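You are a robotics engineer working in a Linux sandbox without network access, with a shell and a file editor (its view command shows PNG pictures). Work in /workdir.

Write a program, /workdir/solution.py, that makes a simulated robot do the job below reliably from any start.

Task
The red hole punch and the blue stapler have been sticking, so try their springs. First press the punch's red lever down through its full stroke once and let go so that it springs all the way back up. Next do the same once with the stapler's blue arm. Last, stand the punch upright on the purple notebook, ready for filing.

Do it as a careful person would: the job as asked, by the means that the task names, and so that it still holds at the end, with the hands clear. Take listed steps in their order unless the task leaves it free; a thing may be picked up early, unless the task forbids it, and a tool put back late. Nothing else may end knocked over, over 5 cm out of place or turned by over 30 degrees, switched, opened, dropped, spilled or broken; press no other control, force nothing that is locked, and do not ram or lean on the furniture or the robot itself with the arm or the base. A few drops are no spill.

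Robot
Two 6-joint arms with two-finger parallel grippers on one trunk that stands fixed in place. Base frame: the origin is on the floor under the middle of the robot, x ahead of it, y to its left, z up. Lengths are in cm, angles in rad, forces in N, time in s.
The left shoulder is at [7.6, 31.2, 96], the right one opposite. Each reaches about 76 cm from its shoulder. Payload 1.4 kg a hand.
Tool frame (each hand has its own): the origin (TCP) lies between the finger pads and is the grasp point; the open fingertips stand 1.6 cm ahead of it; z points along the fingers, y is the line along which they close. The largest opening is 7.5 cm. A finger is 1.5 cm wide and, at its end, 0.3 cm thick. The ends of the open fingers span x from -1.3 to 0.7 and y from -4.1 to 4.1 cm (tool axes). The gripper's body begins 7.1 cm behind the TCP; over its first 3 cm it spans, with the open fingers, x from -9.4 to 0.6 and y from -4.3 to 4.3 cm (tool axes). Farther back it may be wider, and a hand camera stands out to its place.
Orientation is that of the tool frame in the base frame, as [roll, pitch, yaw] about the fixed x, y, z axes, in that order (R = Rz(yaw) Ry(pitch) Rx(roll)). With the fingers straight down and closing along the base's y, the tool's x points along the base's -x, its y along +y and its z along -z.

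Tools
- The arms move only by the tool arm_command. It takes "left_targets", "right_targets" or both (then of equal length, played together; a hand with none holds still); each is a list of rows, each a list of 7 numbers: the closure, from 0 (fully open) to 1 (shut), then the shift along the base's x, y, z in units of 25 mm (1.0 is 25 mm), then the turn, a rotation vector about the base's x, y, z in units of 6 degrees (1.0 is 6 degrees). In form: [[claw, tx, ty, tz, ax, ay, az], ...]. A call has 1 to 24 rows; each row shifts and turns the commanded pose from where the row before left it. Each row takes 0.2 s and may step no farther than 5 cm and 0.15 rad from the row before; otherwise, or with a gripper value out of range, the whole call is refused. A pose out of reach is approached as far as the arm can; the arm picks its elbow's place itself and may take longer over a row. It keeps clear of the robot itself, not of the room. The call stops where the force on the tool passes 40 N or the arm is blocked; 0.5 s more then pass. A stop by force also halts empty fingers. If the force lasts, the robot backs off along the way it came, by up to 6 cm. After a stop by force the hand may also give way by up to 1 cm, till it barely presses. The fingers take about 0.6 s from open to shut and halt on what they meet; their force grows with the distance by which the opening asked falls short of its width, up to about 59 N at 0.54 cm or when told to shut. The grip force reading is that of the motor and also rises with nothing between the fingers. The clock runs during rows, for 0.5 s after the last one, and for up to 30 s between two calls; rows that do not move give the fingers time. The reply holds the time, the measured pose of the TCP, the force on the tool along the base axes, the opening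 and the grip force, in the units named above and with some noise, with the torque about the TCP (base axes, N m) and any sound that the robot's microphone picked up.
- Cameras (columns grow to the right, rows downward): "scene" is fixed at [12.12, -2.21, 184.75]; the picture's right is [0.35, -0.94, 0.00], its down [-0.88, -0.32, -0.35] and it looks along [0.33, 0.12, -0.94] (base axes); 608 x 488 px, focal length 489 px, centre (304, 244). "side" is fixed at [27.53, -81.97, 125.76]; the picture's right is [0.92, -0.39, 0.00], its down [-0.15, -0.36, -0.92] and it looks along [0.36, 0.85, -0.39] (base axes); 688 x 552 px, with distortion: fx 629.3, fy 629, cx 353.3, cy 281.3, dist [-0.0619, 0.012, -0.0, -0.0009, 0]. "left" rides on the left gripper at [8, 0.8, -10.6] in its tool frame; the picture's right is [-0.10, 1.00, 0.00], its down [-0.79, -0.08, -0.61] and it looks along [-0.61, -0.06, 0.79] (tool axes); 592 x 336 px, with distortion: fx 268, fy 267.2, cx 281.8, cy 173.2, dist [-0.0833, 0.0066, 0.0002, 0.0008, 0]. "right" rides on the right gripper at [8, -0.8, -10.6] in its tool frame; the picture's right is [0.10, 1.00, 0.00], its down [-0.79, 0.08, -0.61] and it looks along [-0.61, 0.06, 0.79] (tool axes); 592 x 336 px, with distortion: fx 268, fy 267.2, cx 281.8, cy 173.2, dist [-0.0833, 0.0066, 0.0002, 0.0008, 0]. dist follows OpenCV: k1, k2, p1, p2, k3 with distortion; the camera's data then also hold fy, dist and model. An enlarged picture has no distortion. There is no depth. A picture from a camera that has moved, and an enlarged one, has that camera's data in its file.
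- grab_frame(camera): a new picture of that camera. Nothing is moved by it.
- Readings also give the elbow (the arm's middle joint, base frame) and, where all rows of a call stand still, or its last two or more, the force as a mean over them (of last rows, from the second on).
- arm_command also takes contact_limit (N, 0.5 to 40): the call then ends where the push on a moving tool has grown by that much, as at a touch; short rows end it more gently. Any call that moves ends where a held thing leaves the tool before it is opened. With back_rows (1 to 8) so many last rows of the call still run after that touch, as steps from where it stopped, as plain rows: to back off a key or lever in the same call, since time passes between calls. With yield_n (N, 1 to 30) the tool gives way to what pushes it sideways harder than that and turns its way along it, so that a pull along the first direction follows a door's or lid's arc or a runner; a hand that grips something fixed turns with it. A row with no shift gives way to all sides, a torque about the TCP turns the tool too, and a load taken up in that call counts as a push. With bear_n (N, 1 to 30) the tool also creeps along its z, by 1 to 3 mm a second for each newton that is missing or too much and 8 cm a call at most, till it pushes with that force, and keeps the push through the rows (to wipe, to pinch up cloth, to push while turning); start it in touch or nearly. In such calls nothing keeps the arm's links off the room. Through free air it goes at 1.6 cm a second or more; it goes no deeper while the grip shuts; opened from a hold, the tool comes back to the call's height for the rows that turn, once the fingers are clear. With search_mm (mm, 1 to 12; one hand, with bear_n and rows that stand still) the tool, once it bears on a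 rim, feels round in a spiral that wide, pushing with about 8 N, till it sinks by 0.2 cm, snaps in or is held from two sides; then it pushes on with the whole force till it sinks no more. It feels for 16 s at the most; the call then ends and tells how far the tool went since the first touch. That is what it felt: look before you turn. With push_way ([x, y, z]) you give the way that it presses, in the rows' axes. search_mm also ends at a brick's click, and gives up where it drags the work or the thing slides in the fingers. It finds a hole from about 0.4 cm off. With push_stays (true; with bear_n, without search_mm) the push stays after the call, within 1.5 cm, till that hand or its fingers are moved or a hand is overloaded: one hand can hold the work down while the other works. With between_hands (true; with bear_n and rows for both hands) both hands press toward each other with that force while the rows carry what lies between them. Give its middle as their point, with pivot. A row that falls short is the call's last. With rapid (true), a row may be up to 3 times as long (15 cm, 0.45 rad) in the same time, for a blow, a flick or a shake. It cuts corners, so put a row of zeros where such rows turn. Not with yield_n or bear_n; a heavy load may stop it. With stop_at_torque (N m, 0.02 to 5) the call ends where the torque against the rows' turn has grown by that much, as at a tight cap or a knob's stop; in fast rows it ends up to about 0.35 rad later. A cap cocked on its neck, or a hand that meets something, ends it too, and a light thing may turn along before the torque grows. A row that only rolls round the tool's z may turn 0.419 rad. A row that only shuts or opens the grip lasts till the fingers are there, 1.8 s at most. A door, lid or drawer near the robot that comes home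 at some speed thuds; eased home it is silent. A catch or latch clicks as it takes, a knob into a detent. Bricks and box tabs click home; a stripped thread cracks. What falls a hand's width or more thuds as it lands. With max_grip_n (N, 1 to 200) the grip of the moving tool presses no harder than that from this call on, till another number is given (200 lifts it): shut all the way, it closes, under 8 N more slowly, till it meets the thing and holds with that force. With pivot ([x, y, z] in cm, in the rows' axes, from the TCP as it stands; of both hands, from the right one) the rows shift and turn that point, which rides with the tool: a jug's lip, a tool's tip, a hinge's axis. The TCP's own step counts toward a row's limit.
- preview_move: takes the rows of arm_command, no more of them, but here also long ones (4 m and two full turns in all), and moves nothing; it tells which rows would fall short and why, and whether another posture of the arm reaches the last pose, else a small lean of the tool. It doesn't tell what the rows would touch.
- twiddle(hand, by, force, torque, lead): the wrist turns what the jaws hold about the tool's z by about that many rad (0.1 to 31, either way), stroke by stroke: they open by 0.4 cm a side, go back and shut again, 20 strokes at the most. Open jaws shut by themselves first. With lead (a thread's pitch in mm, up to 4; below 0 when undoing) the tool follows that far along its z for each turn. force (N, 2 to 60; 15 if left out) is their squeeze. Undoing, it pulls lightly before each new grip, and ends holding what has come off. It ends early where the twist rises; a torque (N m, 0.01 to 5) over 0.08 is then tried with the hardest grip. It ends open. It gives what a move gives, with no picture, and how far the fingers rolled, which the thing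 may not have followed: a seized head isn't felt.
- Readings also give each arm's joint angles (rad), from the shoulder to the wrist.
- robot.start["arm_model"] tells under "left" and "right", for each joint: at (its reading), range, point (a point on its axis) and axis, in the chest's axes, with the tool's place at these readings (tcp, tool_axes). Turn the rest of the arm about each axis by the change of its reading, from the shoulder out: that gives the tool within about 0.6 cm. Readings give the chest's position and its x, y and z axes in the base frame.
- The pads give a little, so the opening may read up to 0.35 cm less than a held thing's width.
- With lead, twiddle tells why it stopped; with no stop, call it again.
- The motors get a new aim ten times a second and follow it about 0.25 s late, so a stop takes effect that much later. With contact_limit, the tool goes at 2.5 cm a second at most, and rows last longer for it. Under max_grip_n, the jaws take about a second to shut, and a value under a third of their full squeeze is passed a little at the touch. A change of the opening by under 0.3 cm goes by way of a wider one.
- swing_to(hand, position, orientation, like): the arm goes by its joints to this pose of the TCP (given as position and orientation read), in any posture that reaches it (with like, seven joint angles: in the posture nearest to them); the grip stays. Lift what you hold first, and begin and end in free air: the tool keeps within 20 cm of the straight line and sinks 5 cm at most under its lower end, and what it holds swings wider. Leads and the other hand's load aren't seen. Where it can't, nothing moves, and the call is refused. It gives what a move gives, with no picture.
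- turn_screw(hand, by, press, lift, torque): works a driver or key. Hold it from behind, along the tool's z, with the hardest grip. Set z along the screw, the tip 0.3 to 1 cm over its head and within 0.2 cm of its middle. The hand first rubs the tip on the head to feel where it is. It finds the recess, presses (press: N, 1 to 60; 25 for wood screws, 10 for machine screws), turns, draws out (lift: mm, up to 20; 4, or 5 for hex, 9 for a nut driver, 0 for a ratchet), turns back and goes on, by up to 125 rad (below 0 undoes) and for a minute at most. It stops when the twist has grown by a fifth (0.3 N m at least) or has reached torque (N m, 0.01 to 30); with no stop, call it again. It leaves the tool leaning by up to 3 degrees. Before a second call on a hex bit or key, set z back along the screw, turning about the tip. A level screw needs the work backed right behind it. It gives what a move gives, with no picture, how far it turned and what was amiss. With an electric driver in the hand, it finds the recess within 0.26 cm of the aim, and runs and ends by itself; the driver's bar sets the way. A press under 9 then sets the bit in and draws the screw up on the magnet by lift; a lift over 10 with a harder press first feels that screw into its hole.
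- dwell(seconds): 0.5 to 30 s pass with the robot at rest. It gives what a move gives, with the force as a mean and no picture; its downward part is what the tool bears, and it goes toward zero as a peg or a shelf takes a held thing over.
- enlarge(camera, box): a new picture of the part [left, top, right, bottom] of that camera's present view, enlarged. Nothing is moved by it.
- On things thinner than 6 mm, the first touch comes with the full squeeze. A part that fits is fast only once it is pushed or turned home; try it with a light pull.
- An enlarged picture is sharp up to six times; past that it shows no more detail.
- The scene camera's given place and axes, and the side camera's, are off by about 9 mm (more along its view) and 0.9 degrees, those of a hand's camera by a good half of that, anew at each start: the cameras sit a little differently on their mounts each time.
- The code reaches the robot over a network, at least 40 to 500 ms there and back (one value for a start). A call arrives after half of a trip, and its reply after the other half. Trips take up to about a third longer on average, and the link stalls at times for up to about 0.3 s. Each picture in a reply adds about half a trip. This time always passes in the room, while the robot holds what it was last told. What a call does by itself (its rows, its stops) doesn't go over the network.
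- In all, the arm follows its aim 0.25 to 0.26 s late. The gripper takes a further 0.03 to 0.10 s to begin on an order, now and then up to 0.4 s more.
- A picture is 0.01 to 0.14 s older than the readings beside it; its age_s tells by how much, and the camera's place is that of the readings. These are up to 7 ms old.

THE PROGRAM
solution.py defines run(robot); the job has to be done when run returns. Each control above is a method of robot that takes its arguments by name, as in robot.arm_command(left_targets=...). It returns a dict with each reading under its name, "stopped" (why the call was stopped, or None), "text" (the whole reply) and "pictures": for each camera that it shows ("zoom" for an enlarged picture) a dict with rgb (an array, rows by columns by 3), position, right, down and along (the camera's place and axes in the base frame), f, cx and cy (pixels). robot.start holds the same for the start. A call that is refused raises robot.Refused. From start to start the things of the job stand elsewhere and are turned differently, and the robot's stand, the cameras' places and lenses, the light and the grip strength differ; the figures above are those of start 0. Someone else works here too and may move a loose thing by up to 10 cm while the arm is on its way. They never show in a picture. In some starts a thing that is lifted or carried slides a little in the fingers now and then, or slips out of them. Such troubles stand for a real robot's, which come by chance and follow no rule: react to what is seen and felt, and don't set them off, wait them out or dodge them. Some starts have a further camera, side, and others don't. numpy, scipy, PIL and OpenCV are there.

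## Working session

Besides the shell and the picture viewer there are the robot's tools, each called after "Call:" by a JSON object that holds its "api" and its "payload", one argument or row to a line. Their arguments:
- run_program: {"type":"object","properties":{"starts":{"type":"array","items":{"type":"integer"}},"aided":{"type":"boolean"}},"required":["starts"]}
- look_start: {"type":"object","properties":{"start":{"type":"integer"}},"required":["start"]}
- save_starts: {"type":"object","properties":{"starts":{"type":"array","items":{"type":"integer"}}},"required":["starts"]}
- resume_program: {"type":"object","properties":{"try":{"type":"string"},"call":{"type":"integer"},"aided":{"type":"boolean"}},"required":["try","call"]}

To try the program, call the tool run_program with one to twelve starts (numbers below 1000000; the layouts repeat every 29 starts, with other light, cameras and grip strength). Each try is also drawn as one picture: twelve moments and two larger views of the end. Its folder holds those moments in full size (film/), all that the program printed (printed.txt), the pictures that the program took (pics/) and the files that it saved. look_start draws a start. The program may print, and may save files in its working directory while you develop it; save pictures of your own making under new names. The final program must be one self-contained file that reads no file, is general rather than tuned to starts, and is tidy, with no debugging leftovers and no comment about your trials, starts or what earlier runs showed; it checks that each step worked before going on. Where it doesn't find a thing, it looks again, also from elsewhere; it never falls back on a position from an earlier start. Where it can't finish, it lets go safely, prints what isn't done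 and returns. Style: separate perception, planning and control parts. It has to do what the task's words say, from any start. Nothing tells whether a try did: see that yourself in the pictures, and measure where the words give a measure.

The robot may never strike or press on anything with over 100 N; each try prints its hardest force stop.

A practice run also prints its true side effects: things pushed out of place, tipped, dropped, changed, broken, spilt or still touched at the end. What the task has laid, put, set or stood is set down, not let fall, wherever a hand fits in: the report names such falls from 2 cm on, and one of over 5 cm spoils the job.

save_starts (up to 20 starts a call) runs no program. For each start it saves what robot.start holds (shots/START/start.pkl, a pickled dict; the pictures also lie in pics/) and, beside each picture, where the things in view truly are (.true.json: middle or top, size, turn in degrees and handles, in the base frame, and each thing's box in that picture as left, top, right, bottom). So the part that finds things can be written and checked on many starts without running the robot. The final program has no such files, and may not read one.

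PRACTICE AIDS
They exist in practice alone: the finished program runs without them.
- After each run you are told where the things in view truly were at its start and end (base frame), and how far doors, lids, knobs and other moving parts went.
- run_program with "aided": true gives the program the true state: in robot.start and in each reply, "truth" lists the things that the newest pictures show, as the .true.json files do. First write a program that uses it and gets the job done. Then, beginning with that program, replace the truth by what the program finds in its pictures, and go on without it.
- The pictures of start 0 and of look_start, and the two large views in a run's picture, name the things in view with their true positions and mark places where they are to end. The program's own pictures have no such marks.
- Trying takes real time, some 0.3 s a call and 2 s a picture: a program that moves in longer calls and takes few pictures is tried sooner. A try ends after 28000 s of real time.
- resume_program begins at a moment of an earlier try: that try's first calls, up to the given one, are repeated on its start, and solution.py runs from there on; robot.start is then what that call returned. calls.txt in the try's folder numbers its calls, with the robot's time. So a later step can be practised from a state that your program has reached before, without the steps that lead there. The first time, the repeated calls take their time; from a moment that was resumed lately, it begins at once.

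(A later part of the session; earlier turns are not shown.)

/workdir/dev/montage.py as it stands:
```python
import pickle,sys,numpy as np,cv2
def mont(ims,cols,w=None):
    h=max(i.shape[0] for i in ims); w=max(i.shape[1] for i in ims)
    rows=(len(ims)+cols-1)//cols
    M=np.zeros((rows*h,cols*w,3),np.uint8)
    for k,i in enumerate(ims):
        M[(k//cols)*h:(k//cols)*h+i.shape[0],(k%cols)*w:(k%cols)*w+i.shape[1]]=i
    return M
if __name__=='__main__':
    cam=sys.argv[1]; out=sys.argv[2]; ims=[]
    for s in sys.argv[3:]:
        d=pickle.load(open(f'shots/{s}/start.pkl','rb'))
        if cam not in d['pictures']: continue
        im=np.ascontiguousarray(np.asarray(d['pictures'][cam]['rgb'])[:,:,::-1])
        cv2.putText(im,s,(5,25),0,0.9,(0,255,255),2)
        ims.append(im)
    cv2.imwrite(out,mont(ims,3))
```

```bash
cd /workdir && cat src/e_task.py
```

```text
# ============================================================================ the job

ATTEMPTS = 6
LOAD_DROOP = 0.7


def required(plan, failure):
    """The plan; a setback if there is none."""
    if plan is None:
        raise Setback(failure)
    return plan


class Job:
    """The steps of the job, each with its looks before and its checks after."""

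    def __init__(self, robot):
        self.rig = Rig(robot)
        self.arms = {side: Arm(self.rig, side) for side in SIDES}
        self.fixed_cameras = [name for name in ("scene", "side") if name in robot.start["pictures"]]
        self.grasps = lever_grasps()
        self.offsets = []
        self.facings = {STAPLER: -np.pi / 2}  # its ends look alike from above: first try the nearer one
        self.scene = None
        self.setbacks = 0
        self.dice = np.random.default_rng(0)

    # ---------------------------------------------------------------- looking

    def park(self, back=0.0):
        for arm in self.arms.values():
            arm.park(back)

    def viewpoints(self):
        """Views of the top, as (fixed camera or None, view), from one place after another."""
        for back in (0.0, 8.0):
            self.park(back)
            for camera in self.fixed_cameras:
                yield camera, View(self.rig.picture(camera))
        for arm in self.arms.values():
            arm.swing(pose(pointing(0, 65 * DEG), (36, 0.6 * arm.kinematics.points[0, 1], TOP_HEIGHT + 22)))
            view = arm.look()
            arm.park()
            yield None, view

    def survey(self, focus):
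        """Find the three things afresh, the one in focus from an enlarged picture."""
        found, overview = {}, None
        for camera, view in self.viewpoints():
            overview = view if camera == "scene" else overview
            for shape in (shape for shape in THINGS if shape not in found):
                clear = view.without(found[PUNCH]) if shape is NOTEBOOK and PUNCH in found else view
                rough = spot(clear, shape)
                if rough is None:
                    continue
                if camera and shape is focus:
                    clear = View(self.rig.enlarged(camera, view, rough.position + 3 * Z, 14))
                thing = locate(clear, rough, self.facings.get(shape))
                if thing.match > GOOD_MATCH:
                    found[shape] = thing
            if len(found) == len(THINGS):
                self.scene = Scene(overview, list(found.values()), camera_offset(self.offsets))
                return self.scene
        raise GiveUp("cannot find the " + " or the ".join(shape.name for shape in THINGS if shape not in found))

    @staticmethod
    def confirm(arm, found, expected, tolerance):
        """Accept what a hand's camera shows of a thing; a setback if it is not about where expected."""
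        if found.match < FAIR_MATCH:
            raise Setback(f"the {found.shape.name} is not to be seen where it was")
        shift, turned = found.position - expected.position, wrap(found.yaw - expected.yaw)
        if np.linalg.norm(shift[:2]) > tolerance or abs(turned) > 15 * DEG:
            raise Setback(f"the {found.shape.name} does not stand as it did")
        arm.skew = found.skew
        return found

    def first_sight(self, arm, shape):
        """The first close look at a thing, which settles its facing and tells how far off the scene camera is."""
        thing = self.scene[shape]
        found = min(Outline(arm.look(), shape, thing.position).fit_each_way(thing, FIRST_DOUBT), key=by_cost)
        if found.match > GOOD_MATCH:
            self.facings[shape] = found.yaw
            self.offsets.append((found.position - self.scene.things[shape].position) * (1, 1, 0))
        return self.confirm(arm, found, thing, MOST_OFFSET)

    def sight(self, arm, thing):
        """A further close look at a thing."""
        found = Outline(arm.look(), thing.shape, thing.position).fit(replace(thing, skew=arm.skew), CLOSE_DOUBT)
        return self.confirm(arm, found, thing, tolerance=2.0)

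    @property
    def planner(self):
        """A planner for the present scene; the more setbacks a step has met, the more its choices vary."""
        kinematics = {side: arm.kinematics for side, arm in self.arms.items()}
        whim = partial(self.dice.uniform, 0, 1.5 * max(self.setbacks - 1, 0))
        return Planner(kinematics, self.grasps, self.scene, whim)

    # ---------------------------------------------------------------- pressing

    def lever_share(self, arm, thing):
        """How much of its stroke the lever is seen to be down."""
        outline, stroke = Outline(arm.look(), thing.shape, thing.position), thing.shape.stroke
        fits = [outline.fit(replace(thing, angle=angle, skew=arm.skew), CLOSE_DOUBT._replace(lever=stroke / 3))
                for angle in (0, stroke)]
        return min(fits, key=by_cost).angle / stroke

    def stroke(self, arm, thing, bottom):
        """Push the lever to its stop. A push that may have got there is never given a second time."""
        shape, arrived = thing.shape, False
        try:
            for least, most in ((4, shape.press_force), (shape.press_force, shape.press_force + 6)):
                for _ in arm.bear_down(least, most):
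                    off = arm.tip - bottom
                    if off[2] < -1.3 or np.linalg.norm(off[:2]) > 2.2:
                        raise Setback(f"the fingers came off the {shape.name}")
                    arrived |= off[2] < 0.4 and arm.force[2] > 0.6 * shape.press_force
                if self.lever_share(arm, thing) > 0.75:
                    return
            raise Setback(f"the {shape.name} did not give way")
        except Setback:
            if not arrived:
                raise

    def press(self, shape):
        """Press a lever through its stroke once, and let go."""
        thing = self.survey(shape)[shape]
        press = self.planner.press(shape)
        if shape is PUNCH and (press is None or self.setbacks == ATTEMPTS // 2):
            self.carry(required(self.planner.transfer(nearer=True), "cannot get at the punch"))
            raise Setback("the punch had to be brought nearer")
        arm = self.arms[required(press, f"cannot reach the {shape.name}").side]
        arm.swing(lookout(thing, press.rotation))
        thing = self.first_sight(arm, shape)
        arm.set_opening(0)
        ready = press.hand(press.top(thing) + 3.5 * Z)
        arm.move(ready, within=1.2)
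        thing = self.sight(arm, thing)
        try:
            arm.touch(press.top(thing))
            if np.linalg.norm((press.top(self.sight(arm, thing)) - arm.tip)[:2]) > 1.3:
                raise Setback(f"the fingers are not on the right spot of the {shape.name}")
            self.stroke(arm, thing, press.bottom(thing))
        finally:
            with suppress(Setback):
                arm.steer([arm.corrected(shifted(ready, 1.5 * Z))], pace=2.0)
        with suppress(Setback):
            arm.move(lookout(thing, press.rotation), within=2.0)
            arm.set_opening(FULL_OPENING)
        if all(self.lever_share(arm, thing) > 0.5 for _ in range(3)):
            raise GiveUp(f"the {shape.name} does not spring back")

    # ---------------------------------------------------------------- moving the punch

    def approach(self, arm, grasp):
        """Bring the open fingers to just before the lever's edge, by sight."""
        arm.swing(self.scene[PUNCH].pose @ grasp.hover)
        punch = self.first_sight(arm, PUNCH)
        arm.set_opening(grasp.opening)
        for distance, within in ((STANDOFF, 0.8), (3.8, 0.4)):
            arm.move(punch.pose @ grasp.backed(distance), within)
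            punch = self.sight(arm, punch)
        return punch

    @staticmethod
    def check_hold(arm):
        if not arm.holds:
            raise Setback("the punch is not in the fingers")

    def pick_up(self, arm, grasp, place):
        """Pinch the lever and raise the punch off the top. A light pinch lets a wedged lever turn flat first."""
        entry, raised = place @ grasp.entry, place @ grasp.raised
        arm.move(entry, pace=1.2)
        arm.set_opening(0, *((1, WEDGE_SQUEEZE) if grasp.wedged else (3, FULL_SQUEEZE)))
        if arm.opening > HELD_WIDTHS[0]:
            arm.steer([shifted(arm.command, gap(entry, raised)[0] + LOAD_SAG * Z)], pace=1.0 if grasp.wedged else 1.5)
            arm.set_opening(0)
        self.check_hold(arm)

    def travel(self, arm, way):
        """Take the punch along these hand poses without a pause, for it could sag onto something in one."""
        for _ in range(3):
            nearest = np.argmin(np.linalg.norm((way - arm.pose)[:, :2, 3], axis=1))
            if nearest == len(way) - 1 or arm.follow(way[nearest:], pace=3.5):
                break
        self.check_hold(arm)
        if np.linalg.norm((way[-1] - arm.pose)[:2, 3]) > 5:
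            raise Setback(f"the {arm.side} hand did not get where it was sent")

    @staticmethod
    def measure_hold(arm, view, grasp):
        """The held punch in the hand's view, and the grasp as it now is."""
        load = find_held(view, arm.pose @ np.linalg.inv(grasp.held))
        if load.match > GOOD_MATCH:
            seen = view.pose @ np.linalg.inv(view.skewed(load.skew)) @ load.pose
            grasp = replace(grasp, held=np.linalg.inv(seen) @ arm.pose)
        return load, grasp

    def set_down(self, arm, grasp, goal, droop):
        """From above the goal, see how the punch hangs and where the notebook is, and set the punch down.

        Droop is how far the hand is below its reading: to its camera, everything seems that much higher.
        """
        carry_height = arm.pose[2, 3]
        for _ in range(3):
            view, known = arm.look(), self.scene[NOTEBOOK]
            load, held = self.measure_hold(arm, view, grasp)
            expected = replace(known, position=known.position + droop * Z, skew=arm.skew)
            book = find_near(view.without(load), expected) if known.covers(goal[:3, 3]) else None
            if book is None:
                break
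            shift, droop = (book.position - known.position) * (1, 1, 0), book.position[2] - known.position[2]
            if np.linalg.norm(shift) < 3.0:
                arm.skew, goal = book.skew, shifted(goal, shift)
                break
            self.scene[NOTEBOOK] = replace(book, position=known.position + shift)
            goal = required(self.planner.best_place(arm.side, grasp)[1], "cannot reach the notebook")
            above = goal @ grasp.held
            arm.move(shifted(above, (carry_height - above[2, 3]) * Z), within=1.0, pace=2.0)
        arm.move(shifted(goal @ held.held, (5.0 + droop) * Z), within=1.0, pace=2.0)
        self.check_hold(arm)
        arm.lower()

    @staticmethod
    def lay_back(arm, grasp, place):
        """Lower the punch as it hangs; if it is tilted, give way as it rocks down onto its base at this place."""
        touchdown = grasp.touchdown(place) @ grasp.raised
        with suppress(Setback):
            arm.move(shifted(touchdown, 3 * Z), within=1.0, pace=2.0)
        arm.lower()
        miss = gap(touchdown, arm.pose)[0]
        if grasp.wedged and np.linalg.norm(miss) < 6:
            arm.open_on_way(shifted(place @ grasp.entry, miss * (1, 1, 0)), grasp.opening)

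    def carry(self, move):
        """Pinch the lever, lift the punch, take it along its way and set it down; after a setback, put it back."""
        arm, grasp = self.arms[move.side], move.grasp
        place = self.approach(arm, grasp).pose
        offset = place[:3, 3] - self.scene[PUNCH].position
        way = shifted(move.way, max(offset[2], 0) * Z)
        way[0] = place @ np.linalg.inv(self.scene[PUNCH].pose) @ move.way[0]
        opening = grasp.opening
        try:
            self.pick_up(arm, grasp, place)
            arm.move(way[0], within=1.0, pace=2.0)
            self.travel(arm, way)
            if grasp.lays_askew(move.goal):
                self.lay_back(arm, grasp, shifted(move.goal, offset))
            else:
                self.set_down(arm, grasp, move.goal, droop=offset[2] + LOAD_DROOP)
                opening = RELEASE_OPENING
        except Setback:
            if arm.holds:
                with suppress(Setback):
                    self.travel(arm, way[::-1])
                self.lay_back(arm, grasp, place)
            raise
        finally:
            arm.let_go(opening)
            self.facings.pop(PUNCH, None)

    def shelved(self):
        """Whether the punch stands on the notebook."""
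        scene = self.survey(PUNCH)
        return scene[NOTEBOOK].covers(scene[PUNCH].footprint(-0.6), margin=1.0).all()

    def shelve(self):
        """Bring the punch onto the notebook, in as many moves as its place and facing call for."""
        for _ in range(ATTEMPTS):
            if self.shelved():
                return
            self.carry(required(self.planner.transfer(), "cannot get at the punch"))
        raise Setback("the punch is not on the notebook yet")

    def persist(self, step, *arguments):
        """Do a step, trying anew after each setback."""
        for self.setbacks in range(ATTEMPTS):
            try:
                return step(*arguments)
            except Setback as setback:
                if self.setbacks == ATTEMPTS - 1:
                    raise GiveUp(str(setback)) from None
                print(f"Trying again: {setback}")


def run(robot):
    job = Job(robot)
    steps = [("press the punch's lever", job.press, PUNCH), ("press the stapler's arm", job.press, STAPLER),
             ("stand the punch on the notebook", job.shelve)]
    for index, (_, *step) in enumerate(steps):
        try:
            job.persist(*step)
        except GiveUp as reason:
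            with suppress(Setback):
                job.park()
            print(f"Not done ({reason}): " + "; ".join(name for name, *_ in steps[index:]))
            return
    print("Done.")
```

```bash
cd /workdir && cat src/d_control.py; cat dev/t_case.py dev/t_why3.py dev/dbg.py
```

```text
# ============================================================================ control

ROW_SHIFT, ROW_TURN, MOST_ROWS = 2.5, 6 * DEG, 24
SAFE_HEIGHT = TOP_HEIGHT + 15
HELD_WIDTHS = (0.3, 1.6)
BLOCKED_FORCE = 28.0
FULL_SQUEEZE, WEDGE_SQUEEZE = 200, 15


def after_rows(start, rows):
    """Where these rows of arm_command lead from a pose."""
    rotation = start[:3, :3]
    for row in rows:
        rotation = turn_by(row[4:] * ROW_TURN) @ rotation
    return pose(rotation, start[:3, 3] + rows[:, 1:4].sum(0) * ROW_SHIFT)


class Rig:
    """The robot and its newest readings."""

    def __init__(self, robot):
        self.robot, self.readings = robot, dict(robot.start)

    def call(self, control, **arguments):
        try:
            reply = getattr(self.robot, control)(**arguments)
        except self.robot.Refused as refusal:
            raise Setback(f"{control} was refused: {refusal}") from None
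        self.readings.update(reply)
        for side in SIDES:
            if f"{side}_mean force" in reply:
                self.readings[f"{side}_wrist_force"] = reply[f"{side}_mean force"]
        return reply

    def picture(self, camera):
        return self.call("grab_frame", camera=camera)["pictures"][camera]

    def enlarged(self, camera, view, point, radius):
        """A closer picture of what lies round a point of this view."""
        size = np.array(view.hidden.shape[::-1])
        half = radius * view.pixels_per_cm(point)
        middle = np.clip(view.project(point), half, size - half)
        box = np.r_[middle - half, middle + half].round().astype(int).tolist()
        return self.call("enlarge", camera=camera, box=box)["pictures"]["zoom"]


class Arm:
    """One arm with its gripper and camera. Its joints are soft, so moves go by the readings."""

    def __init__(self, rig, side):
        self.rig, self.side = rig, side
        self.kinematics = Kinematics(rig.readings, side)
        self.command = self.pose
        self.closure = 0.0
        self.own_skew = np.zeros(3)
        self.mount = np.zeros(3)
        self.open_views = [View(rig.readings["pictures"][side], self.pose, FULL_OPENING)]
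        self.parked = False

    def reading(self, name):
        return np.array(self.rig.readings[f"{self.side}_{name}"])

    @property
    def pose(self):
        return pose(Rotation.from_euler("xyz", self.reading("orientation")).as_matrix(), self.reading("position"))

    @property
    def skew(self):
        """How the hand was last seen to be turned from its reading; this turns along with the hand."""
        return self.pose[:3, :3] @ self.own_skew

    @skew.setter
    def skew(self, skew):
        self.own_skew = skew @ self.pose[:3, :3]

    @property
    def tip(self):
        return apply(self.pose, FINGERTIP)

    @property
    def opening(self):
        return float(self.reading("gripper_width"))

    @property
    def force(self):
        return self.reading("wrist_force")

    @property
    def holds(self):
        return self.closure == 1 and HELD_WIDTHS[0] < self.opening < HELD_WIDTHS[1]

    def look(self):
        """A view from the hand's camera; open fingers in it also tell how the camera is mounted."""
        picture = self.rig.picture(self.side)
        if self.opening > FULL_OPENING - 0.1:
            self.open_views.append(View(picture, self.pose, FULL_OPENING))
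            mount = mount_shift(self.open_views)
            self.mount = self.mount if mount is None else mount
        return View(picture, self.pose, self.opening, self.mount)

    def rows(self, shift, rotation=np.zeros(3), pace=3.0):
        count = int(np.ceil(max(np.linalg.norm(shift) / pace, np.linalg.norm(rotation) / 0.14, 1)))
        return [[self.closure, *(shift / count / ROW_SHIFT), *(rotation / count / ROW_TURN)]] * count

    def play(self, rows, **options):
        """Play the rows, and tell whether all were played: an arm that stalls under little force leaves the rest.

        A stall resets the command to where the hand then is, and a load drags the hand on down from there.
        """
        self.parked = False
        for targets in np.split(np.array(rows, float), range(len(rows) - MOST_ROWS, 0, -MOST_ROWS)[::-1]):
            expected = after_rows(self.pose, targets)
            stopped = self.rig.call("arm_command", **{f"{self.side}_targets": targets.tolist()}, **options)["stopped"]
            self.command = self.pose if stopped else after_rows(self.command, targets)
            if stopped and "blocked" in stopped and np.linalg.norm(self.force) < BLOCKED_FORCE:
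                self.command = expected if self.holds else self.pose
                return False
            if stopped:
                raise Setback(f"the {self.side} arm stopped: {stopped}")
        return True

    def trace(self, stations, pace):
        return self.play([row for leg in zip(stations, stations[1:]) for row in self.rows(*gap(*leg), pace)])

    def steer(self, commands, pace=3.0):
        """Lead the command itself through these poses, whatever the readings are."""
        return self.trace([self.command, *commands], pace)

    def nudge(self, shift, pace=3.0):
        """Shift the command, and rest long enough for a steady force reading."""
        self.play(self.rows(np.asarray(shift, float), pace=pace) + self.rows(np.zeros(3)) * 2)

    def corrected(self, goal):
        """The reading at which the hand truly has this pose."""
        return goal @ pose(turn_by(-self.own_skew))

    def follow(self, goals, pace=3.0):
        """Lead the hand from where it is through these poses."""
        return self.trace([self.pose, *map(self.corrected, goals)], pace)

    def move(self, goal, within=0.35, pace=3.0):
        """Go straight to a pose, and make up for what friction and sag leave over, as far as a load allows."""
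        for _ in range(6):
            if not self.follow([goal], pace) and self.holds:
                return
            shift, rotation = gap(self.pose, self.corrected(goal))
            if np.linalg.norm(shift) < within and np.linalg.norm(rotation) < within / 8:
                return
            if np.linalg.norm(self.force) > BLOCKED_FORCE:
                break
        if np.linalg.norm(shift) > within + 1.0:
            raise Setback(f"the {self.side} hand did not get where it was sent")

    def swing(self, goal):
        """Go by the joints to a pose in free air. The hand dips on such a way, so over the top it first goes high."""
        self.parked, self.skew = False, np.zeros(3)
        above = [self.kinematics.lifted(end) for end in (self.pose, goal) if end[0, 3] > WORK_AREA[0, 0]]
        for station in [*above, goal]:
            angles = self.kinematics.solve(station[None])[0][0]
            stopped = self.rig.call("swing_to", hand=self.side, position=station[:3, 3].tolist(),
                                    orientation=Rotation.from_matrix(station[:3, :3]).as_euler("xyz").tolist(),
                                    like=np.insert(angles, 2, 0).tolist())["stopped"]
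            self.command = self.pose if stopped else station
            if stopped:
                raise Setback(f"the {self.side} arm stopped: {stopped}")

    def set_opening(self, opening, stages=1, squeeze=FULL_SQUEEZE):
        rows = []
        for self.closure in np.linspace(self.closure, 1 - opening / FULL_OPENING, stages + 1)[1:]:
            rows += self.rows(np.zeros(3))
        self.play(rows + self.rows(np.zeros(3)) * 2, max_grip_n=squeeze)

    def open_on_way(self, goal, opening):
        """Go slowly to a pose, opening the fingers bit by bit."""
        rows = np.array(self.rows(*gap(self.command, self.corrected(goal)), pace=0.7))
        rows[:, 0] = np.linspace(1 - self.opening / FULL_OPENING, 1 - opening / FULL_OPENING, len(rows))
        self.closure = rows[-1, 0]
        self.play(rows)

    def rise(self, height):
        """Go straight up to at least this height, however hard the hand was pressing."""
        for _ in range(4):
            missing = height - self.pose[2, 3]
            if missing > 0:
                self.nudge((missing + 1.5 + max(self.pose[2, 3] - self.command[2, 3], 0)) * Z)

    def park(self, back=0.0):
        """Take the hand out of the way, and out of the scene camera's view of the top."""
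        if not self.parked or back:
            self.rise(SAFE_HEIGHT)
            place = np.array([22 - back, np.sign(self.kinematics.points[0, 1]) * (52 + back), TOP_HEIGHT + 23])
            self.swing(pose(pointing(self.kinematics.bearing(place), 75 * DEG), place))
            if self.closure:
                self.set_opening(FULL_OPENING)
            self.parked = True

    def touch(self, point):
        """Creep down till the fingertips are about to meet this point, keeping right above it."""
        for _ in range(14):
            miss = point - self.tip
            if miss[2] > -0.9:
                return
            aiming = np.linalg.norm(miss[:2]) > 0.2 - 0.2 * miss[2]
            self.nudge([*np.clip(0.7 * miss[:2], -0.8, 0.8), -0.2 if aiming else -0.8])
            if self.force[2] > 7:
                break
        raise Setback(f"the {self.side} hand met something on its way down")

    def bear_down(self, least, most):
        """Push down harder and harder till the fingertips stand still under the full force, yielding at each step."""
        rotation, force = self.pose[:3, :3], least
        for _ in range(30):
            before = self.tip
            if not self.steer([self.kinematics.pushing(pose(rotation, before - rotation @ FINGERTIP), force)]):
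                raise Setback(f"the {self.side} arm stalled in its push")
            yield
            sunk = before[2] - self.tip[2]
            if force >= most and sunk < 0.12:
                return
            force = min(force + (2.5 if sunk < 0.3 else 1.0), most)

    def lower(self):
        """Lower what the hand holds till something takes its weight, and ease the arm."""
        sinking, stalls = False, 0
        for _ in range(35):
            before = self.pose[2, 3]
            self.nudge(-0.8 * Z)
            stalls = stalls + 1 if before - self.pose[2, 3] < 0.3 else 0
            sinking |= before - self.pose[2, 3] > 0.55
            if stalls > 1 and sinking or stalls and self.command[2, 3] < self.pose[2, 3] - 0.5:
                break
        self.steer([shifted(self.pose, -0.3 * Z)], pace=1.0)

    def let_go(self, opening):
        """Open slowly, keep the fingers level with what they held, and draw them back off it."""
        rest, self.skew = shifted(self.pose, -0.3 * Z), np.zeros(3)
        self.set_opening(opening, stages=5)
        with suppress(Setback):
            self.move(rest, within=0.45, pace=1.0)
        back = -rest[:3, 2]
        back[2] = max(back[2], 0.25)
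        self.follow([shifted(rest, 4.5 * back), shifted(rest, STANDOFF * back + 2 * Z)], pace=1.5)
import sys; sys.path.insert(0,'dev')
from t_plan import *
def case(run,k):
    D=pickle.load(open(f'runs/{run}/dump.pkl','rb')); pic,th,T=D['scenes'][k]
    S=Scene(View(pic),[Thing({s.name:s for s in THINGS}[n],p,y) for n,p,y in th])
    if 'hole punch' in T: S.offset=np.r_[np.array(T['hole punch']['centre'][:2])-S.things[PUNCH].position[:2],0]
    return {sd:Kinematics(D['start'],sd) for sd in SIDES},S
if __name__=='__main__':
    K,S=case('027_start89',1); P=Planner(K,GR,S,lambda:0); th=S[PUNCH]; print(th.position)
    hand=hand_points(0); hand=hand[hand[:,2]<-4]; bottom=apply(th.pose@PUNCH.swing(PUNCH.stroke),PUNCH.button); k=K['left']
    for slope in range(70,20,-5):
        for roll in (0,45,90,-45,-90,180):
            R=pointing(k.bearing(bottom),slope*DEG,roll*DEG); low=pose(R,bottom-R@FINGERTIP); T=np.array([low,shifted(low,HOVER*Z),lookout(th,R)])
            room=k.solve(T)[1]; pts=apply(T,hand)
            if room.min()>0: print(slope,roll,room,'clut',S.from_clutter(pts).min(-1),'things',P.clearance(pts,THINGS),'push',k.solve(k.pushing(low,22)[None])[1])
import sys; sys.path.insert(0,'dev')
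from t_case import *
def why(K,S,GR,n=8):
    P=Planner(K,GR,S,lambda:0); start=S[PUNCH].pose; o=[]
    for sd,g in product(SIDES,GR):
        T=np.array([start@g.entry,start@g.backed(STANDOFF),start@g.hover]); ang,room=K[sd].solve(T)
        if room.min()<-4: continue
        pts=apply(T,hand_points(g.opening)); cl=P.clearance(pts,(STAPLER,NOTEBOOK)); clc=S.from_clutter(pts)
        k=np.unravel_index(clc.argmin(),clc.shape)
        raised=shifted(start@g.tilt()@g.held,Z)
        o.append((min(room.min(),cl.min()),sd,gname(g),room,cl,hand_points(g.opening)[k[1]],pts[k],K[sd].solve(raised[None])[1]))
    for r in sorted(o,key=lambda r:-r[0])[:n]: print('  ',*r[1:])
if __name__=='__main__':
    K,S=case('027_start89',1); why(K,S,GR,12)
    print(K['left'].limits, K['left'].points)


# ---- development hooks
import pickle, traceback
np.set_printoptions(precision=2, suppress=True, linewidth=220)
_D = {'n': 0, 'fits': [], 'truth': {}, 'scenes': [], 'start': None}
def log(*a):
    with open('log.txt', 'a') as f: print(*a, file=f)
_print = print
def print(*a, **k):
    _print(*a, **k)
    if 'file' not in k: _print('>>>', *a, file=open('log.txt', 'a'))
def _tr():
    T = _D['truth']; o = []
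    if 'hole punch' in T: t = T['hole punch']; o.append(f"P{t['centre']} y{t['yaw']:.0f} t{t['tilt']}")
    if 'hole punch' in T and 'hole punch lever' in T and T['hole punch']['tilt']:
        l = T['hole punch lever']; v = np.array(l['centre']) - T['hole punch']['centre']; a = np.array(l['axis']); f = np.array([-a[1], a[0], 0])
        o.append(f"(far_down {np.degrees(np.arctan2(v @ f, v[2]) - np.arctan2(-1.03, 3.9)):.0f} side {np.degrees(np.arcsin(a[2])):.0f})")
    for n in ('hole punch lever', 'stapler arm'):
        if n in T: o.append(str(T[n]['now']))
    return ' '.join(o)
_call = Rig.call
def call(self, control, **kw):
    _D['n'] += 1
    r = _call(self, control, **kw)
    _D['truth'].update({t['name']: t for t in r.get('truth', [])})
    if r.get('pictures'): _D['pic'] = list(r['pictures'].values())[0]
    if control in ('arm_command', 'swing_to'):
        sd = kw.get('hand') or ('left' if 'left_targets' in kw else 'right')
        d = np.sum(kw[sd + '_targets'], 0)[1:4] * 2.5 if control == 'arm_command' else 'swing'
        _D.setdefault('moves', []).append((_D['n'], control, sd, kw, {k[len(sd) + 1:]: v for k, v in r.items() if k.startswith(sd)}, r['stopped']))
        log(' ', _D['n'], sd[0], d, '->', np.array(r[sd + '_position']), 'F', np.array(r.get(sd + '_mean force', r[sd + '_wrist_force'])).round(1), 'w', r[sd + '_gripper_width'], f'sl{np.degrees(np.arcsin(-Rotation.from_euler("xyz", r[sd + "_orientation"]).as_matrix()[2, 2])):.0f}', _tr(), (r['stopped'] or '')[28:90])
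    return r
Rig.call = call
_vinit = View.__init__
def vinit(self, picture, tool=None, opening=0.0, shift=(0, 0, 0)):
    _vinit(self, picture, tool, opening, shift); self.args = (picture, tool, opening, np.array(shift))
View.__init__ = vinit
def _true(sh):
    T = _D['truth']
    try:
        if sh is PUNCH: t = T['hole punch']; return np.r_[t['centre'][:2], t['foot_top_z'][0]], t['yaw']
        if sh is STAPLER:
            t = T['stapler arm']; a = np.array(t['axis']); y = np.array([-a[1], a[0], 0]); return np.r_[(np.array(t['pivot']) - 5.9 * y)[:2], 80], np.degrees(np.arctan2(a[1], a[0]))
        t = T['notebook']; return np.r_[t['centre'][:2], 80], t['yaw']
    except KeyError: return None
_fit = Outline.fit
def fit(self, guess, spread):
    f = _fit(self, guess, spread)
    if self.view.tool is not None:
        t = _true(f.shape)
        log('FIT', _D['n'], f.shape.name, f.position, f'yaw {f.yaw/DEG:.1f} ang {f.angle/DEG:.1f} skew', f.skew / DEG, f'm {f.match:.2f} c {f.cost:.0f} mount', self.view.args[3], 'd', f.position - guess.position, *(('ERR', f.position - t[0], round(wrap(f.yaw - t[1] * DEG) / DEG, 1)) if t else ()))
        _D['fits'].append(dict(n=_D['n'], name=f.shape.name, guess=(guess.position, guess.yaw, guess.angle, guess.skew), spread=tuple(spread), found=(f.position, f.yaw, f.angle, f.skew), true=t, truth=dict(_D['truth'])))
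    return f
Outline.fit = fit
_look = Arm.look
def look(self):
    v = _look(self); _D.setdefault('views', {})[_D['n']] = v.args; return v
Arm.look = look
_survey = Job.survey
def survey(self, *a):
    s = _survey(self, *a)
    log('SURVEY', _D['n'], *[f'{sh.name} {s[sh].position} y{s[sh].yaw/DEG:.0f} m{s[sh].match:.2f};' for sh in s.things], 'off', s.offset, 'front', s.front)
    return s
Job.survey = survey
_sinit = Scene.__init__
def sinit(self, view, things, offset):
    _sinit(self, view, things, offset); _D['scenes'].append((view.args[0], [(t.shape.name, t.position, t.yaw) for t in things], dict(_D['truth'])))
Scene.__init__ = sinit
def gname(g):
    a = g.held[:3, 0] * np.sign(g.held[2, 1]); return f"d{np.degrees(np.arctan2(-a[1],-a[0])):.0f}/m{g.steepness/DEG:.0f}/{'u' if g.held[2,1]>0 else 'n'}{g.depth}"
_plan = required
def required(*a):
    t = _plan(*a)
    if isinstance(t, Transfer):
        g = t.goal; log('PLAN', t.side, gname(t.grasp), 'final' if g[2, 3] > 81 else 'aside', g[:3, 3], f'yaw {np.degrees(np.arctan2(g[1,0],g[0,0])):.0f} h {t.way[-1][2,3]-86.7:.1f}')
    elif isinstance(t, np.ndarray): log('PLAN new goal', t[:3, 3])
    else: log('PLAN', t.side, f'slope {np.degrees(np.arcsin(-t.rotation[2,2])):.0f} y_z {t.rotation[2,1]:.2f} x{t.button[0]:.0f}')
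    return t
_run = run
def run(robot):
    _D['truth'].update({t['name']: t for t in robot.start.get('truth', [])})
    _D['start'] = {k: v for k, v in robot.start.items()}
    try: _run(robot)
    except Exception as e: log(traceback.format_exc()); _print("CRASH", repr(e))
    finally: _D.pop('pic', None); pickle.dump(_D, open('dump.pkl', 'wb'))
```

```bash
cd /workdir && grep -v "^ " runs/037_start253/log.txt | cut -c1-230 | grep -v "^FIT" ; echo ------; grep -v "^ " runs/037_start232/log.txt | cut -c1-250 | head -70; cat dev/t_plan.py
```

```text
SURVEY 6 hole punch [65.68 25.69 80.  ] y170 m0.98; stapler [59.84 10.69 80.  ] y-90 m0.98; notebook [ 55.96 -23.47  80.  ] y88 m0.99; off [0. 0. 0.] front [ 0.  47.2]
PLAN left slope 60 y_z 0.50 x0
>>> Trying again: the hole punch does not stand as it did
SURVEY 24 hole punch [56.9  30.38 80.  ] y159 m0.99; stapler [59.33  9.88 80.  ] y-90 m0.98; notebook [ 55.44 -24.28  80.  ] y88 m0.99; off [-0.52 -0.82  0.  ] front [ 0.01 47.16]
PLAN left slope 70 y_z 0.00 x0
SURVEY 54 hole punch [56.79 30.5  80.  ] y159 m0.98; stapler [59.23  9.9  80.01] y-90 m0.96; notebook [ 55.37 -24.22  80.  ] y88 m0.99; off [-0.59 -0.75  0.  ] front [ 0.01 47.16]
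PLAN left slope 65 y_z 0.00 x0
SURVEY 80 hole punch [56.9  30.51 80.  ] y159 m0.98; stapler [59.31 10.   80.  ] y-90 m0.97; notebook [ 55.44 -24.15  80.  ] y88 m0.99; off [-0.52 -0.68  0.  ] front [ 0.01 47.16]
>>> Trying again: cannot get at the punch
SURVEY 82 hole punch [56.89 30.51 80.  ] y159 m0.98; stapler [59.31 10.   80.  ] y-90 m0.97; notebook [ 55.44 -24.15  80.  ] y88 m0.99; off [-0.52 -0.68  0.  ] front [ 0.01 47.16]
>>> Trying again: cannot get at the punch
SURVEY 84 hole punch [56.9  30.51 80.  ] y159 m0.98; stapler [59.31 10.   80.  ] y-90 m0.97; notebook [ 55.44 -24.15  80.  ] y88 m0.99; off [-0.52 -0.68  0.  ] front [ 0.01 47.16]
>>> Trying again: cannot get at the punch
SURVEY 86 hole punch [56.9  30.51 80.  ] y159 m0.98; stapler [59.31 10.   80.  ] y-90 m0.97; notebook [ 55.45 -24.15  80.  ] y88 m0.99; off [-0.52 -0.68  0.  ] front [ 0.01 47.16]
>>> Trying again: cannot get at the punch
SURVEY 88 hole punch [56.9  30.51 80.  ] y159 m0.98; stapler [59.31 10.   80.  ] y-90 m0.97; notebook [ 55.44 -24.15  80.  ] y88 m0.99; off [-0.52 -0.68  0.  ] front [ 0.01 47.16]
>>> Trying again: cannot get at the punch
SURVEY 90 hole punch [56.9  30.51 80.  ] y159 m0.98; stapler [59.31 10.   80.  ] y-90 m0.97; notebook [ 55.45 -24.16  80.  ] y88 m0.99; off [-0.52 -0.68  0.  ] front [ 0.01 47.16]
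>>> Not done (cannot get at the punch): stand the punch on the notebook
------
SURVEY 6 hole punch [58.78 19.87 80.02] y-121 m0.93; stapler [61.22  4.66 80.01] y-90 m0.96; notebook [ 65.61 -28.55  80.03] y0 m0.97; off [0. 0. 0.] front [ 0.01 48.44]
PLAN left slope 70 y_z 0.00 x0
FIT 9 hole punch [61.54 17.62 80.38] yaw -120.7 ang 0.0 skew [ -6.26 -13.2    1.5 ] m 0.56 c 161 mount [-0.03 -0.09  0.25] d [ 2.76 -2.25  0.36] ERR [ 4.94 -2.48  0.38] -0.7
FIT 9 hole punch [55.84 19.9  81.09] yaw -31.1 ang 0.0 skew [-0.   -0.35  1.24] m 0.62 c 148 mount [-0.03 -0.09  0.25] d [-2.94  0.03  1.07] ERR [-0.76 -0.2   1.09] 88.9
FIT 9 hole punch [58.55 19.51 80.26] yaw 58.9 ang -0.0 skew [ 2.16 -1.07  1.02] m 0.65 c 166 mount [-0.03 -0.09  0.25] d [-0.23 -0.36  0.24] ERR [ 1.95 -0.59  0.26] 178.9
FIT 9 hole punch [56.16 19.75 80.56] yaw 148.6 ang 0.0 skew [-0.1  -0.75  1.48] m 0.68 c 138 mount [-0.03 -0.09  0.25] d [-2.62 -0.11  0.54] ERR [-0.44 -0.35  0.56] -91.4
>>> Trying again: the hole punch does not stand as it did
SURVEY 13 hole punch [58.78 19.87 80.02] y-121 m0.93; stapler [61.22  4.66 80.01] y-90 m0.97; notebook [ 65.61 -28.55  80.03] y-180 m0.97; off [0. 0. 0.] front [ 0.01 48.44]
PLAN left slope 70 y_z 0.00 x0
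FIT 16 hole punch [56.87 19.94 80.34] yaw -120.9 ang 0.0 skew [2.89 2.97 0.64] m 0.43 c 213 mount [ 0.05 -0.1   0.3 ] d [-1.91  0.07  0.32] ERR [ 0.27 -0.16  0.34] -0.9
FIT 16 hole punch [55.73 19.84 81.05] yaw -31.9 ang 0.0 skew [ 0.17 -0.18  0.47] m 0.62 c 148 mount [ 0.05 -0.1   0.3 ] d [-3.05 -0.02  1.03] ERR [-0.87 -0.26  1.05] 88.1
FIT 16 hole punch [58.34 19.49 80.46] yaw 58.9 ang 0.0 skew [ 1.99 -1.01  1.04] m 0.64 c 171 mount [ 0.05 -0.1   0.3 ] d [-0.45 -0.37  0.44] ERR [ 1.74 -0.61  0.46] 178.9
FIT 16 hole punch [56.21 19.72 80.46] yaw 148.0 ang 0.0 skew [ 0.21 -1.11  0.84] m 0.68 c 139 mount [ 0.05 -0.1   0.3 ] d [-2.57 -0.15  0.44] ERR [-0.39 -0.38  0.46] -92.0
>>> Trying again: the hole punch does not stand as it did
SURVEY 20 hole punch [58.78 19.87 80.02] y-121 m0.93; stapler [61.22  4.66 80.01] y-90 m0.97; notebook [ 65.56 -28.52  80.03] y-180 m0.97; off [0. 0. 0.] front [ 0.01 48.44]
PLAN left slope 70 y_z 0.00 x0
FIT 23 hole punch [61.49 17.66 80.36] yaw -120.9 ang 0.0 skew [ -6.28 -13.02   1.46] m 0.56 c 166 mount [-0.01 -0.09  0.17] d [ 2.71 -2.21  0.34] ERR [ 4.89 -2.44  0.36] -0.9
FIT 23 hole punch [55.72 20.06 81.15] yaw -30.8 ang 0.0 skew [ 0.27 -0.    1.43] m 0.62 c 150 mount [-0.01 -0.09  0.17] d [-3.06  0.19  1.13] ERR [-0.88 -0.04  1.15] 89.2
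FIT 23 hole punch [58.39 19.65 80.38] yaw 59.1 ang -0.0 skew [ 2.3  -0.73  1.17] m 0.64 c 171 mount [-0.01 -0.09  0.17] d [-0.39 -0.22  0.36] ERR [ 1.79 -0.45  0.38] 179.1
FIT 23 hole punch [56.43 19.91 80.51] yaw 148.6 ang 0.0 skew [ 0.31 -1.66  1.64] m 0.69 c 138 mount [-0.01 -0.09  0.17] d [-2.35  0.04  0.49] ERR [-0.17 -0.19  0.51] -91.4
>>> Trying again: the hole punch does not stand as it did
SURVEY 27 hole punch [58.78 19.87 80.02] y-121 m0.93; stapler [61.22  4.66 80.01] y-90 m0.97; notebook [ 65.58 -28.52  80.03] y0 m0.97; off [0. 0. 0.] front [ 0.01 48.44]
>>> Trying again: cannot get at the punch
SURVEY 29 hole punch [58.78 19.87 80.02] y-121 m0.93; stapler [61.23  4.65 80.01] y-90 m0.96; notebook [ 65.61 -28.53  80.03] y-180 m0.97; off [0. 0. 0.] front [ 0.01 48.44]
PLAN left slope 70 y_z 0.24 x0
FIT 32 hole punch [56.86 20.58 79.13] yaw -120.5 ang -0.0 skew [ 0.89 -2.01  2.21] m 0.97 c 20 mount [-0.02 -0.09  0.28] d [-1.92  0.72 -0.89] ERR [ 0.26  0.48 -0.87] -0.5
FIT 32 hole punch [55.89 20.21 81.23] yaw -42.7 ang 0.0 skew [-0.9   6.85  5.4 ] m 0.69 c 188 mount [-0.02 -0.09  0.28] d [-2.89  0.34  1.21] ERR [-0.71  0.11  1.23] 77.3
FIT 32 hole punch [58.15 19.74 80.3 ] yaw 58.2 ang 0.0 skew [ 1.57 -1.1   1.42] m 0.66 c 183 mount [-0.02 -0.09  0.28] d [-0.63 -0.13  0.28] ERR [ 1.55 -0.36  0.3 ] 178.2
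FIT 32 hole punch [56.48 21.04 80.97] yaw 148.6 ang -0.0 skew [ 2.04 -1.42  1.84] m 0.66 c 168 mount [-0.02 -0.09  0.28] d [-2.3   1.17  0.95] ERR [-0.12  0.94  0.97] -91.4
FIT 35 hole punch [56.89 20.21 79.27] yaw -120.6 ang -0.0 skew [ 1.02 -2.21  2.51] m 0.97 c 45 mount [-0.02 -0.09  0.28] d [ 0.03 -0.38  0.14] ERR [ 0.29  0.11 -0.73] -0.6
FIT 40 hole punch [56.96 20.2  79.29] yaw -120.5 ang -0.0 skew [ 1.08 -2.44  2.66] m 0.97 c 34 mount [-0.02 -0.09  0.28] d [ 0.07 -0.01  0.02] ERR [ 0.36  0.1  -0.71] -0.5
FIT 50 hole punch [56.87 20.3  79.14] yaw -120.6 ang 15.9 skew [ 0.66 -4.46  2.67] m 0.87 c 65 mount [-0.02 -0.09  0.28] d [-0.02  0.09 -0.12] ERR [ 0.27  0.2  -0.86] -0.6
FIT 50 hole punch [56.87 20.3  79.18] yaw -120.5 ang 16.2 skew [ 0.51 -4.62  2.76] m 0.87 c 60 mount [-0.02 -0.09  0.28] d [-0.02  0.09 -0.09] ERR [ 0.27  0.2  -0.82] -0.5
FIT 54 hole punch [57.14 20.41 79.23] yaw -120.2 ang 1.1 skew [ 0.62 -2.89  2.57] m 0.97 c 16 mount [-0.02 -0.03  0.29] d [ 0.25  0.21 -0.04] ERR [ 0.54  0.31 -0.77] -0.2
FIT 54 hole punch [57.22 20.36 79.33] yaw -120.2 ang 1.6 skew [ 0.34 -3.3   2.57] m 0.97 c 20 mount [-0.02 -0.03  0.29] d [0.34 0.15 0.06] ERR [ 0.62  0.26 -0.67] -0.2
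SURVEY 58 hole punch [56.91 20.59 80.01] y-120 m0.92; stapler [59.24  5.28 80.01] y-90 m0.95; notebook [ 63.68 -27.84  80.03] y0 m0.97; off [-1.92  0.72  0.  ] front [ 0.01 48.44]
PLAN left slope 60 y_z 0.00 x0
FIT 61 stapler [59.58  5.42 79.35] yaw -90.0 ang 0.0 skew [-0.13 -1.99  2.18] m 0.96 c 26 mount [-0.01 -0.05  0.3 ] d [ 0.34  0.14 -0.67] ERR [ 0.58  0.42 -0.65] 0.0
FIT 61 stapler [60.47  9.36 79.13] yaw -66.1 ang 0.0 skew [-0.39 -0.96 24.43] m 0.96 c 149 mount [-0.01 -0.05  0.3 ] d [ 1.23  4.09 -0.88] ERR [ 1.47  4.36 -0.87] 23.9
FIT 61 stapler [62.43  5.54 80.4 ] yaw 91.4 ang 0.0 skew [  3.3  -12.21   1.44] m 0.95 c 59 mount [-0.01 -0.05  0.3 ] d [3.19 0.26 0.39] ERR [3.43 0.54 0.4 ] -178.6
FIT 61 stapler [56.26  7.89 80.62] yaw 145.8 ang 0.0 skew [-8.67  9.79 12.25] m 0.64 c 191 mount [-0.01 -0.05  0.3 ] d [-2.98  2.61  0.61] ERR [-2.74  2.89  0.62] -124.2
FIT 64 stapler [59.49  5.13 79.54] yaw -90.0 ang -0.0 skew [-0.18 -1.74  2.63] m 0.97 c 32 mount [-0.01 -0.05  0.3 ] d [-0.09 -0.29  0.19] ERR [ 0.49  0.13 -0.46] -0.0
FIT 69 stapler [59.45  5.06 79.56] yaw -89.7 ang -0.0 skew [-0.77 -1.66  2.67] m 0.96 c 33 mount [-0.01 -0.05  0.3 ] d [-0.05 -0.07  0.02] ERR [ 0.45  0.06 -0.44] 0.3
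FIT 76 stapler [59.37  5.27 79.22] yaw -89.8 ang 8.3 skew [ 0.55 -1.46  2.74] m 0.96 c 21 mount [-0.01 -0.05  0.3 ] d [-0.12  0.14 -0.32] ERR [ 0.37  0.27 -0.78] 0.2
FIT 76 stapler [59.35  5.26 79.29] yaw -89.8 ang 8.7 skew [ 0.19 -1.7   2.79] m 0.97 c 16 mount [-0.01 -0.05  0.3 ] d [-0.15  0.14 -0.25] ERR [ 0.35  0.26 -0.71] 0.2
FIT 80 stapler [59.57  5.32 79.32] yaw -89.7 ang -0.4 skew [-0.26 -1.61  2.61] m 0.95 c 31 mount [ 0.01 -0.09  0.3 ] d [ 0.08  0.2  -0.22] ERR [ 0.57  0.32 -0.68] 0.3
FIT 80 stapler [59.57  5.26 79.49] yaw -89.6 ang 0.3 skew [-0.78 -1.91  2.72] m 0.97 c 32 mount [ 0.01 -0.09  0.3 ] d [ 0.08  0.14 -0.04] ERR [ 0.57  0.26 -0.51] 0.4
SURVEY 85 hole punch [57.03 20.66 80.02] y-120 m0.93; stapler [59.46  5.44 80.01] y-90 m0.97; notebook [ 63.84 -27.75  80.03] y-180 m0.97; off [-1.75  0.79  0.  ] front [ 0.01 48.44]
PLAN right d44/m0/n2.2 final [ 63.84 -27.75  81.33] yaw -160 h 16.2
FIT 88 hole punch [57.14 20.4  80.67] yaw -119.7 ang -0.0 skew [2.02 1.4  0.15] m 0.96 c 66 mount [-0.48  0.19  0.16] d [ 0.11 -0.26  0.65] ERR [0.54 0.3  0.67] 0.3
FIT 88 hole punch [57.02 18.05 81.62] yaw -54.2 ang -0.0 skew [-9.72 -0.01  9.29] m 0.73 c 206 mount [-0.48  0.19  0.16] d [-0.01 -2.61  1.6 ] ERR [ 0.42 -2.05  1.62] 65.8
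FIT 88 hole punch [58.29 23.6  79.9 ] yaw 57.1 ang 0.0 skew [-3.16 -3.64  1.75] m 0.45 c 252 mount [-0.48  0.19  0.16] d [ 1.26  2.94 -0.13] ERR [ 1.69  3.5  -0.1 ] 177.1
FIT 88 hole punch [60.14 22.73 79.93] yaw 133.7 ang 0.0 skew [ -8.73 -10.83   6.65] m 0.57 c 240 mount [-0.48  0.19  0.16] d [ 3.1   2.07 -0.09] ERR [ 3.54  2.63 -0.07] -106.3
FIT 92 hole punch [56.85 20.06 80.76] yaw -117.8 ang -0.0 skew [1.75 1.53 0.1 ] m 0.87 c 96 mount [-0.48  0.19  0.16] d [-0.29 -0.34  0.09] ERR [ 0.25 -0.04  0.76] 2.2
FIT 95 hole punch [56.78 20.34 80.9 ] yaw -117.8 ang -0.0 skew [ 2.03  1.6  -0.07] m 0.94 c 81 mount [-0.48  0.19  0.16] d [-0.07  0.28  0.14] ERR [0.18 0.24 0.9 ] 2.2
FIT 104 hole punch [ 64.   -28.34  99.24] yaw -159.5 ang -0.0 skew [ 3.78 -1.27  3.49] m 0.94 c 39 mount [-0.48  0.19  0.16] d [ 0.46 -0.22  0.17] ERR [0.4  0.16 0.94] 3.5
FIT 104 notebook [ 63.14 -28.01  81.15] yaw 179.8 ang -0.0 skew [ 3.11 -1.01  0.2 ] m 1.00 c 2 mount [-0.48  0.19  0.16] d [-0.7  -0.27 -0.45] ERR [-0.16 -0.11  1.15] 179.8
SURVEY 124 hole punch [ 63.29 -28.38  81.3 ] y-163 m0.93; stapler [59.57  5.37 80.01] y-90 m0.97; notebook [ 63.95 -27.83  80.02] y180 m0.93; off [-1.64  0.72  0.  ] front [ 0.  48.4]
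>>> Done.
import sys,pickle,json,glob,time; sys.path.insert(0,'dev')
from sol import *
np.set_printoptions(precision=1,suppress=True,linewidth=200)
GR=lever_grasps()
def gname(g):
    a=g.held[:3,0]*np.sign(g.held[2,1]); return f"d{np.degrees(np.arctan2(-a[1],-a[0])):.0f}/m{g.steepness/DEG:.0f}/{'u' if g.held[2,1]>0 else 'n'}{g.depth}"
def pname(r): return r and f"{r.side[0]}{np.degrees(np.arcsin(-r.rotation[2,2])):.0f}/{np.degrees(np.arcsin(r.rotation[2,1])):.0f}/x{r.button[0]:.0f}"
def scene_of(i):
    s=pickle.load(open(f'shots/{i}/start.pkl','rb')); T={a['name']:a for a in json.load(open(f'shots/{i}/pics/000_scene.true.json'))['things']}
    v=View(s['pictures']['scene']); th=[locate(v,spot(v,sh)) for sh in THINGS]; S=Scene(v,th)
    S.offset=np.r_[np.array(T['hole punch']['centre'][:2])-th[0].position[:2],0]
    return {sd:Kinematics(s,sd) for sd in SIDES},S
def chain(K,S):
    out=[]; keep=S.things[PUNCH]
    for k in range(5):
        t=Planner(K,GR,S,lambda:0).transfer()
        if not t: out.append('NONE'); break
        g=t.goal; yaw=np.arctan2(g[1,0],g[0,0]); fin=g[2,3]>81
        rows=sum(int(np.ceil(max(np.linalg.norm(gap(a,b)[0])/4.5,np.linalg.norm(gap(a,b)[1])/0.145))) for a,b in zip(t.way,t.way[1:]))
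        out.append(f"{t.side[0]} {gname(t.grasp)} ->"+('NB' if fin else f"{g[:2,3]}")+f" b{wrap(yaw+np.pi/2)/DEG:.0f} h{t.way[-1][2,3]-86.7:.0f}"+(f' rows{rows}' if rows>20 else ''))
        if fin: break
        S.things[PUNCH]=Thing(PUNCH,g[:3,3]-S.offset,yaw)
    S.things[PUNCH]=keep
    return ' | '.join(out)
if __name__=='__main__':
    print(len(GR))
    for g in GR: assert np.abs((g.tilt()@g.held)[:3,:3]-g.entry[:3,:3]).max()<1e-6
    for i in (list(map(int,sys.argv[1:])) or range(1,15)):
        K,S=scene_of(i); t0=time.time(); P=Planner(K,GR,S,lambda:0); o=[]
        for sh in (PUNCH,STAPLER):
            r=P.press(sh); o.append(pname(r))
        t1=time.time(); p=S[PUNCH]
        print(i,*o,p.position[:2],f'b{wrap(p.yaw+np.pi/2)/DEG:.0f}:',chain(K,S),f'{t1-t0:.1f}s {time.time()-t1:.1f}s')
```

```bash
cd /workdir && ls runs/037_start253 runs/037_start253/pics | head -60
```

```text
runs/037_start253:
calls.txt
dump.pkl
film
film.png
log.txt
pics
printed.txt
solution.py

runs/037_start253/pics:
000_left.json
000_left.png
000_right.json
000_right.png
000_scene.json
000_scene.png
000_side.json
000_side.png
006_scene.json
006_scene.png
007_zoom.json
007_zoom.png
011_left.json
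011_left.png
015_left.json
015_left.png
021_left.json
021_left.png
028_scene.json
028_scene.png
029_zoom.json
029_zoom.png
033_left.json
033_left.png
037_left.json
037_left.png
043_left.json
043_left.png
054_left.json
054_left.png
059_left.json
059_left.png
064_scene.json
064_scene.png
065_zoom.json
065_zoom.png
069_left.json
069_left.png
073_left.json
073_left.png
077_left.json
077_left.png
085_left.json
085_left.png
090_left.json
090_left.png
095_scene.json
095_scene.png
096_zoom.json
```

```bash
cd /workdir && cat dev/ov.py && python3 dev/ov.py 037_start232:9,16,23,32
```

```text
"""ov.py RUN [n...] : overlays of the hand-camera fits (refit with the current code if REFIT=1)"""
import sys,pickle,os; sys.path.insert(0,'/workdir/dev')
from sol import *
from montage import mont
np.set_printoptions(precision=2,suppress=True,linewidth=200)
SH={s.name:s for s in THINGS}
def load(run): return pickle.load(open(f'/workdir/runs/{run}/dump.pkl','rb'))
def overlay(v,f,tag,ol=None):
    im=(255*np.clip(v.rgb,0,1)**.7)[:,:,::-1].astype(np.uint8).copy()
    im[v.hidden]=im[v.hidden]*.7+np.array([60,0,0])
    if f is not None:
        cam=v.skewed(f.skew)
        for pieces,col in ((f.shape.coloured(f.angle),(0,255,0)),(f.shape.black,(255,255,0))):
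            m=v.draw([apply(f.pose,p) for p in pieces],cam)
            cv2.drawContours(im,cv2.findContours(m.astype(np.uint8),cv2.RETR_LIST,cv2.CHAIN_APPROX_NONE)[0],-1,col,1)
    if ol is not None:
        for p in ol.coloured.astype(int): cv2.circle(im,tuple(p.tolist()),1,(0,255,255),-1)
        for p in ol.black.astype(int): cv2.circle(im,tuple(p.tolist()),1,(255,0,255),-1)
    cv2.putText(im,tag,(3,14),0,.5,(0,255,255),1); return im
if __name__=='__main__':
    ims=[]
    for arg in sys.argv[1:]:
        run,ns=arg.split(':'); D=load(run)
        for n in map(int,ns.split(',')):
            v=View(*D['views'][n]); fs=[f for f in D['fits'] if f['n']==n]
            if not fs: ims.append(overlay(v,None,f'{run} {n}')); continue
            r=fs[-1]; sh=SH[r['name']]; g=Thing(sh,*r['guess']); ol=Outline(v,sh,g.position)
            f=ol.fit(g,r['spread']) if os.environ.get('REFIT') else Thing(sh,*r['found'])
            ims.append(overlay(v,f,f'{run} {n} ang {f.angle/DEG:.1f}',ol))
    cv2.imwrite('/workdir/dev/m1.png',mont(ims,min(len(ims),2 if len(ims)<5 else 3)))
```

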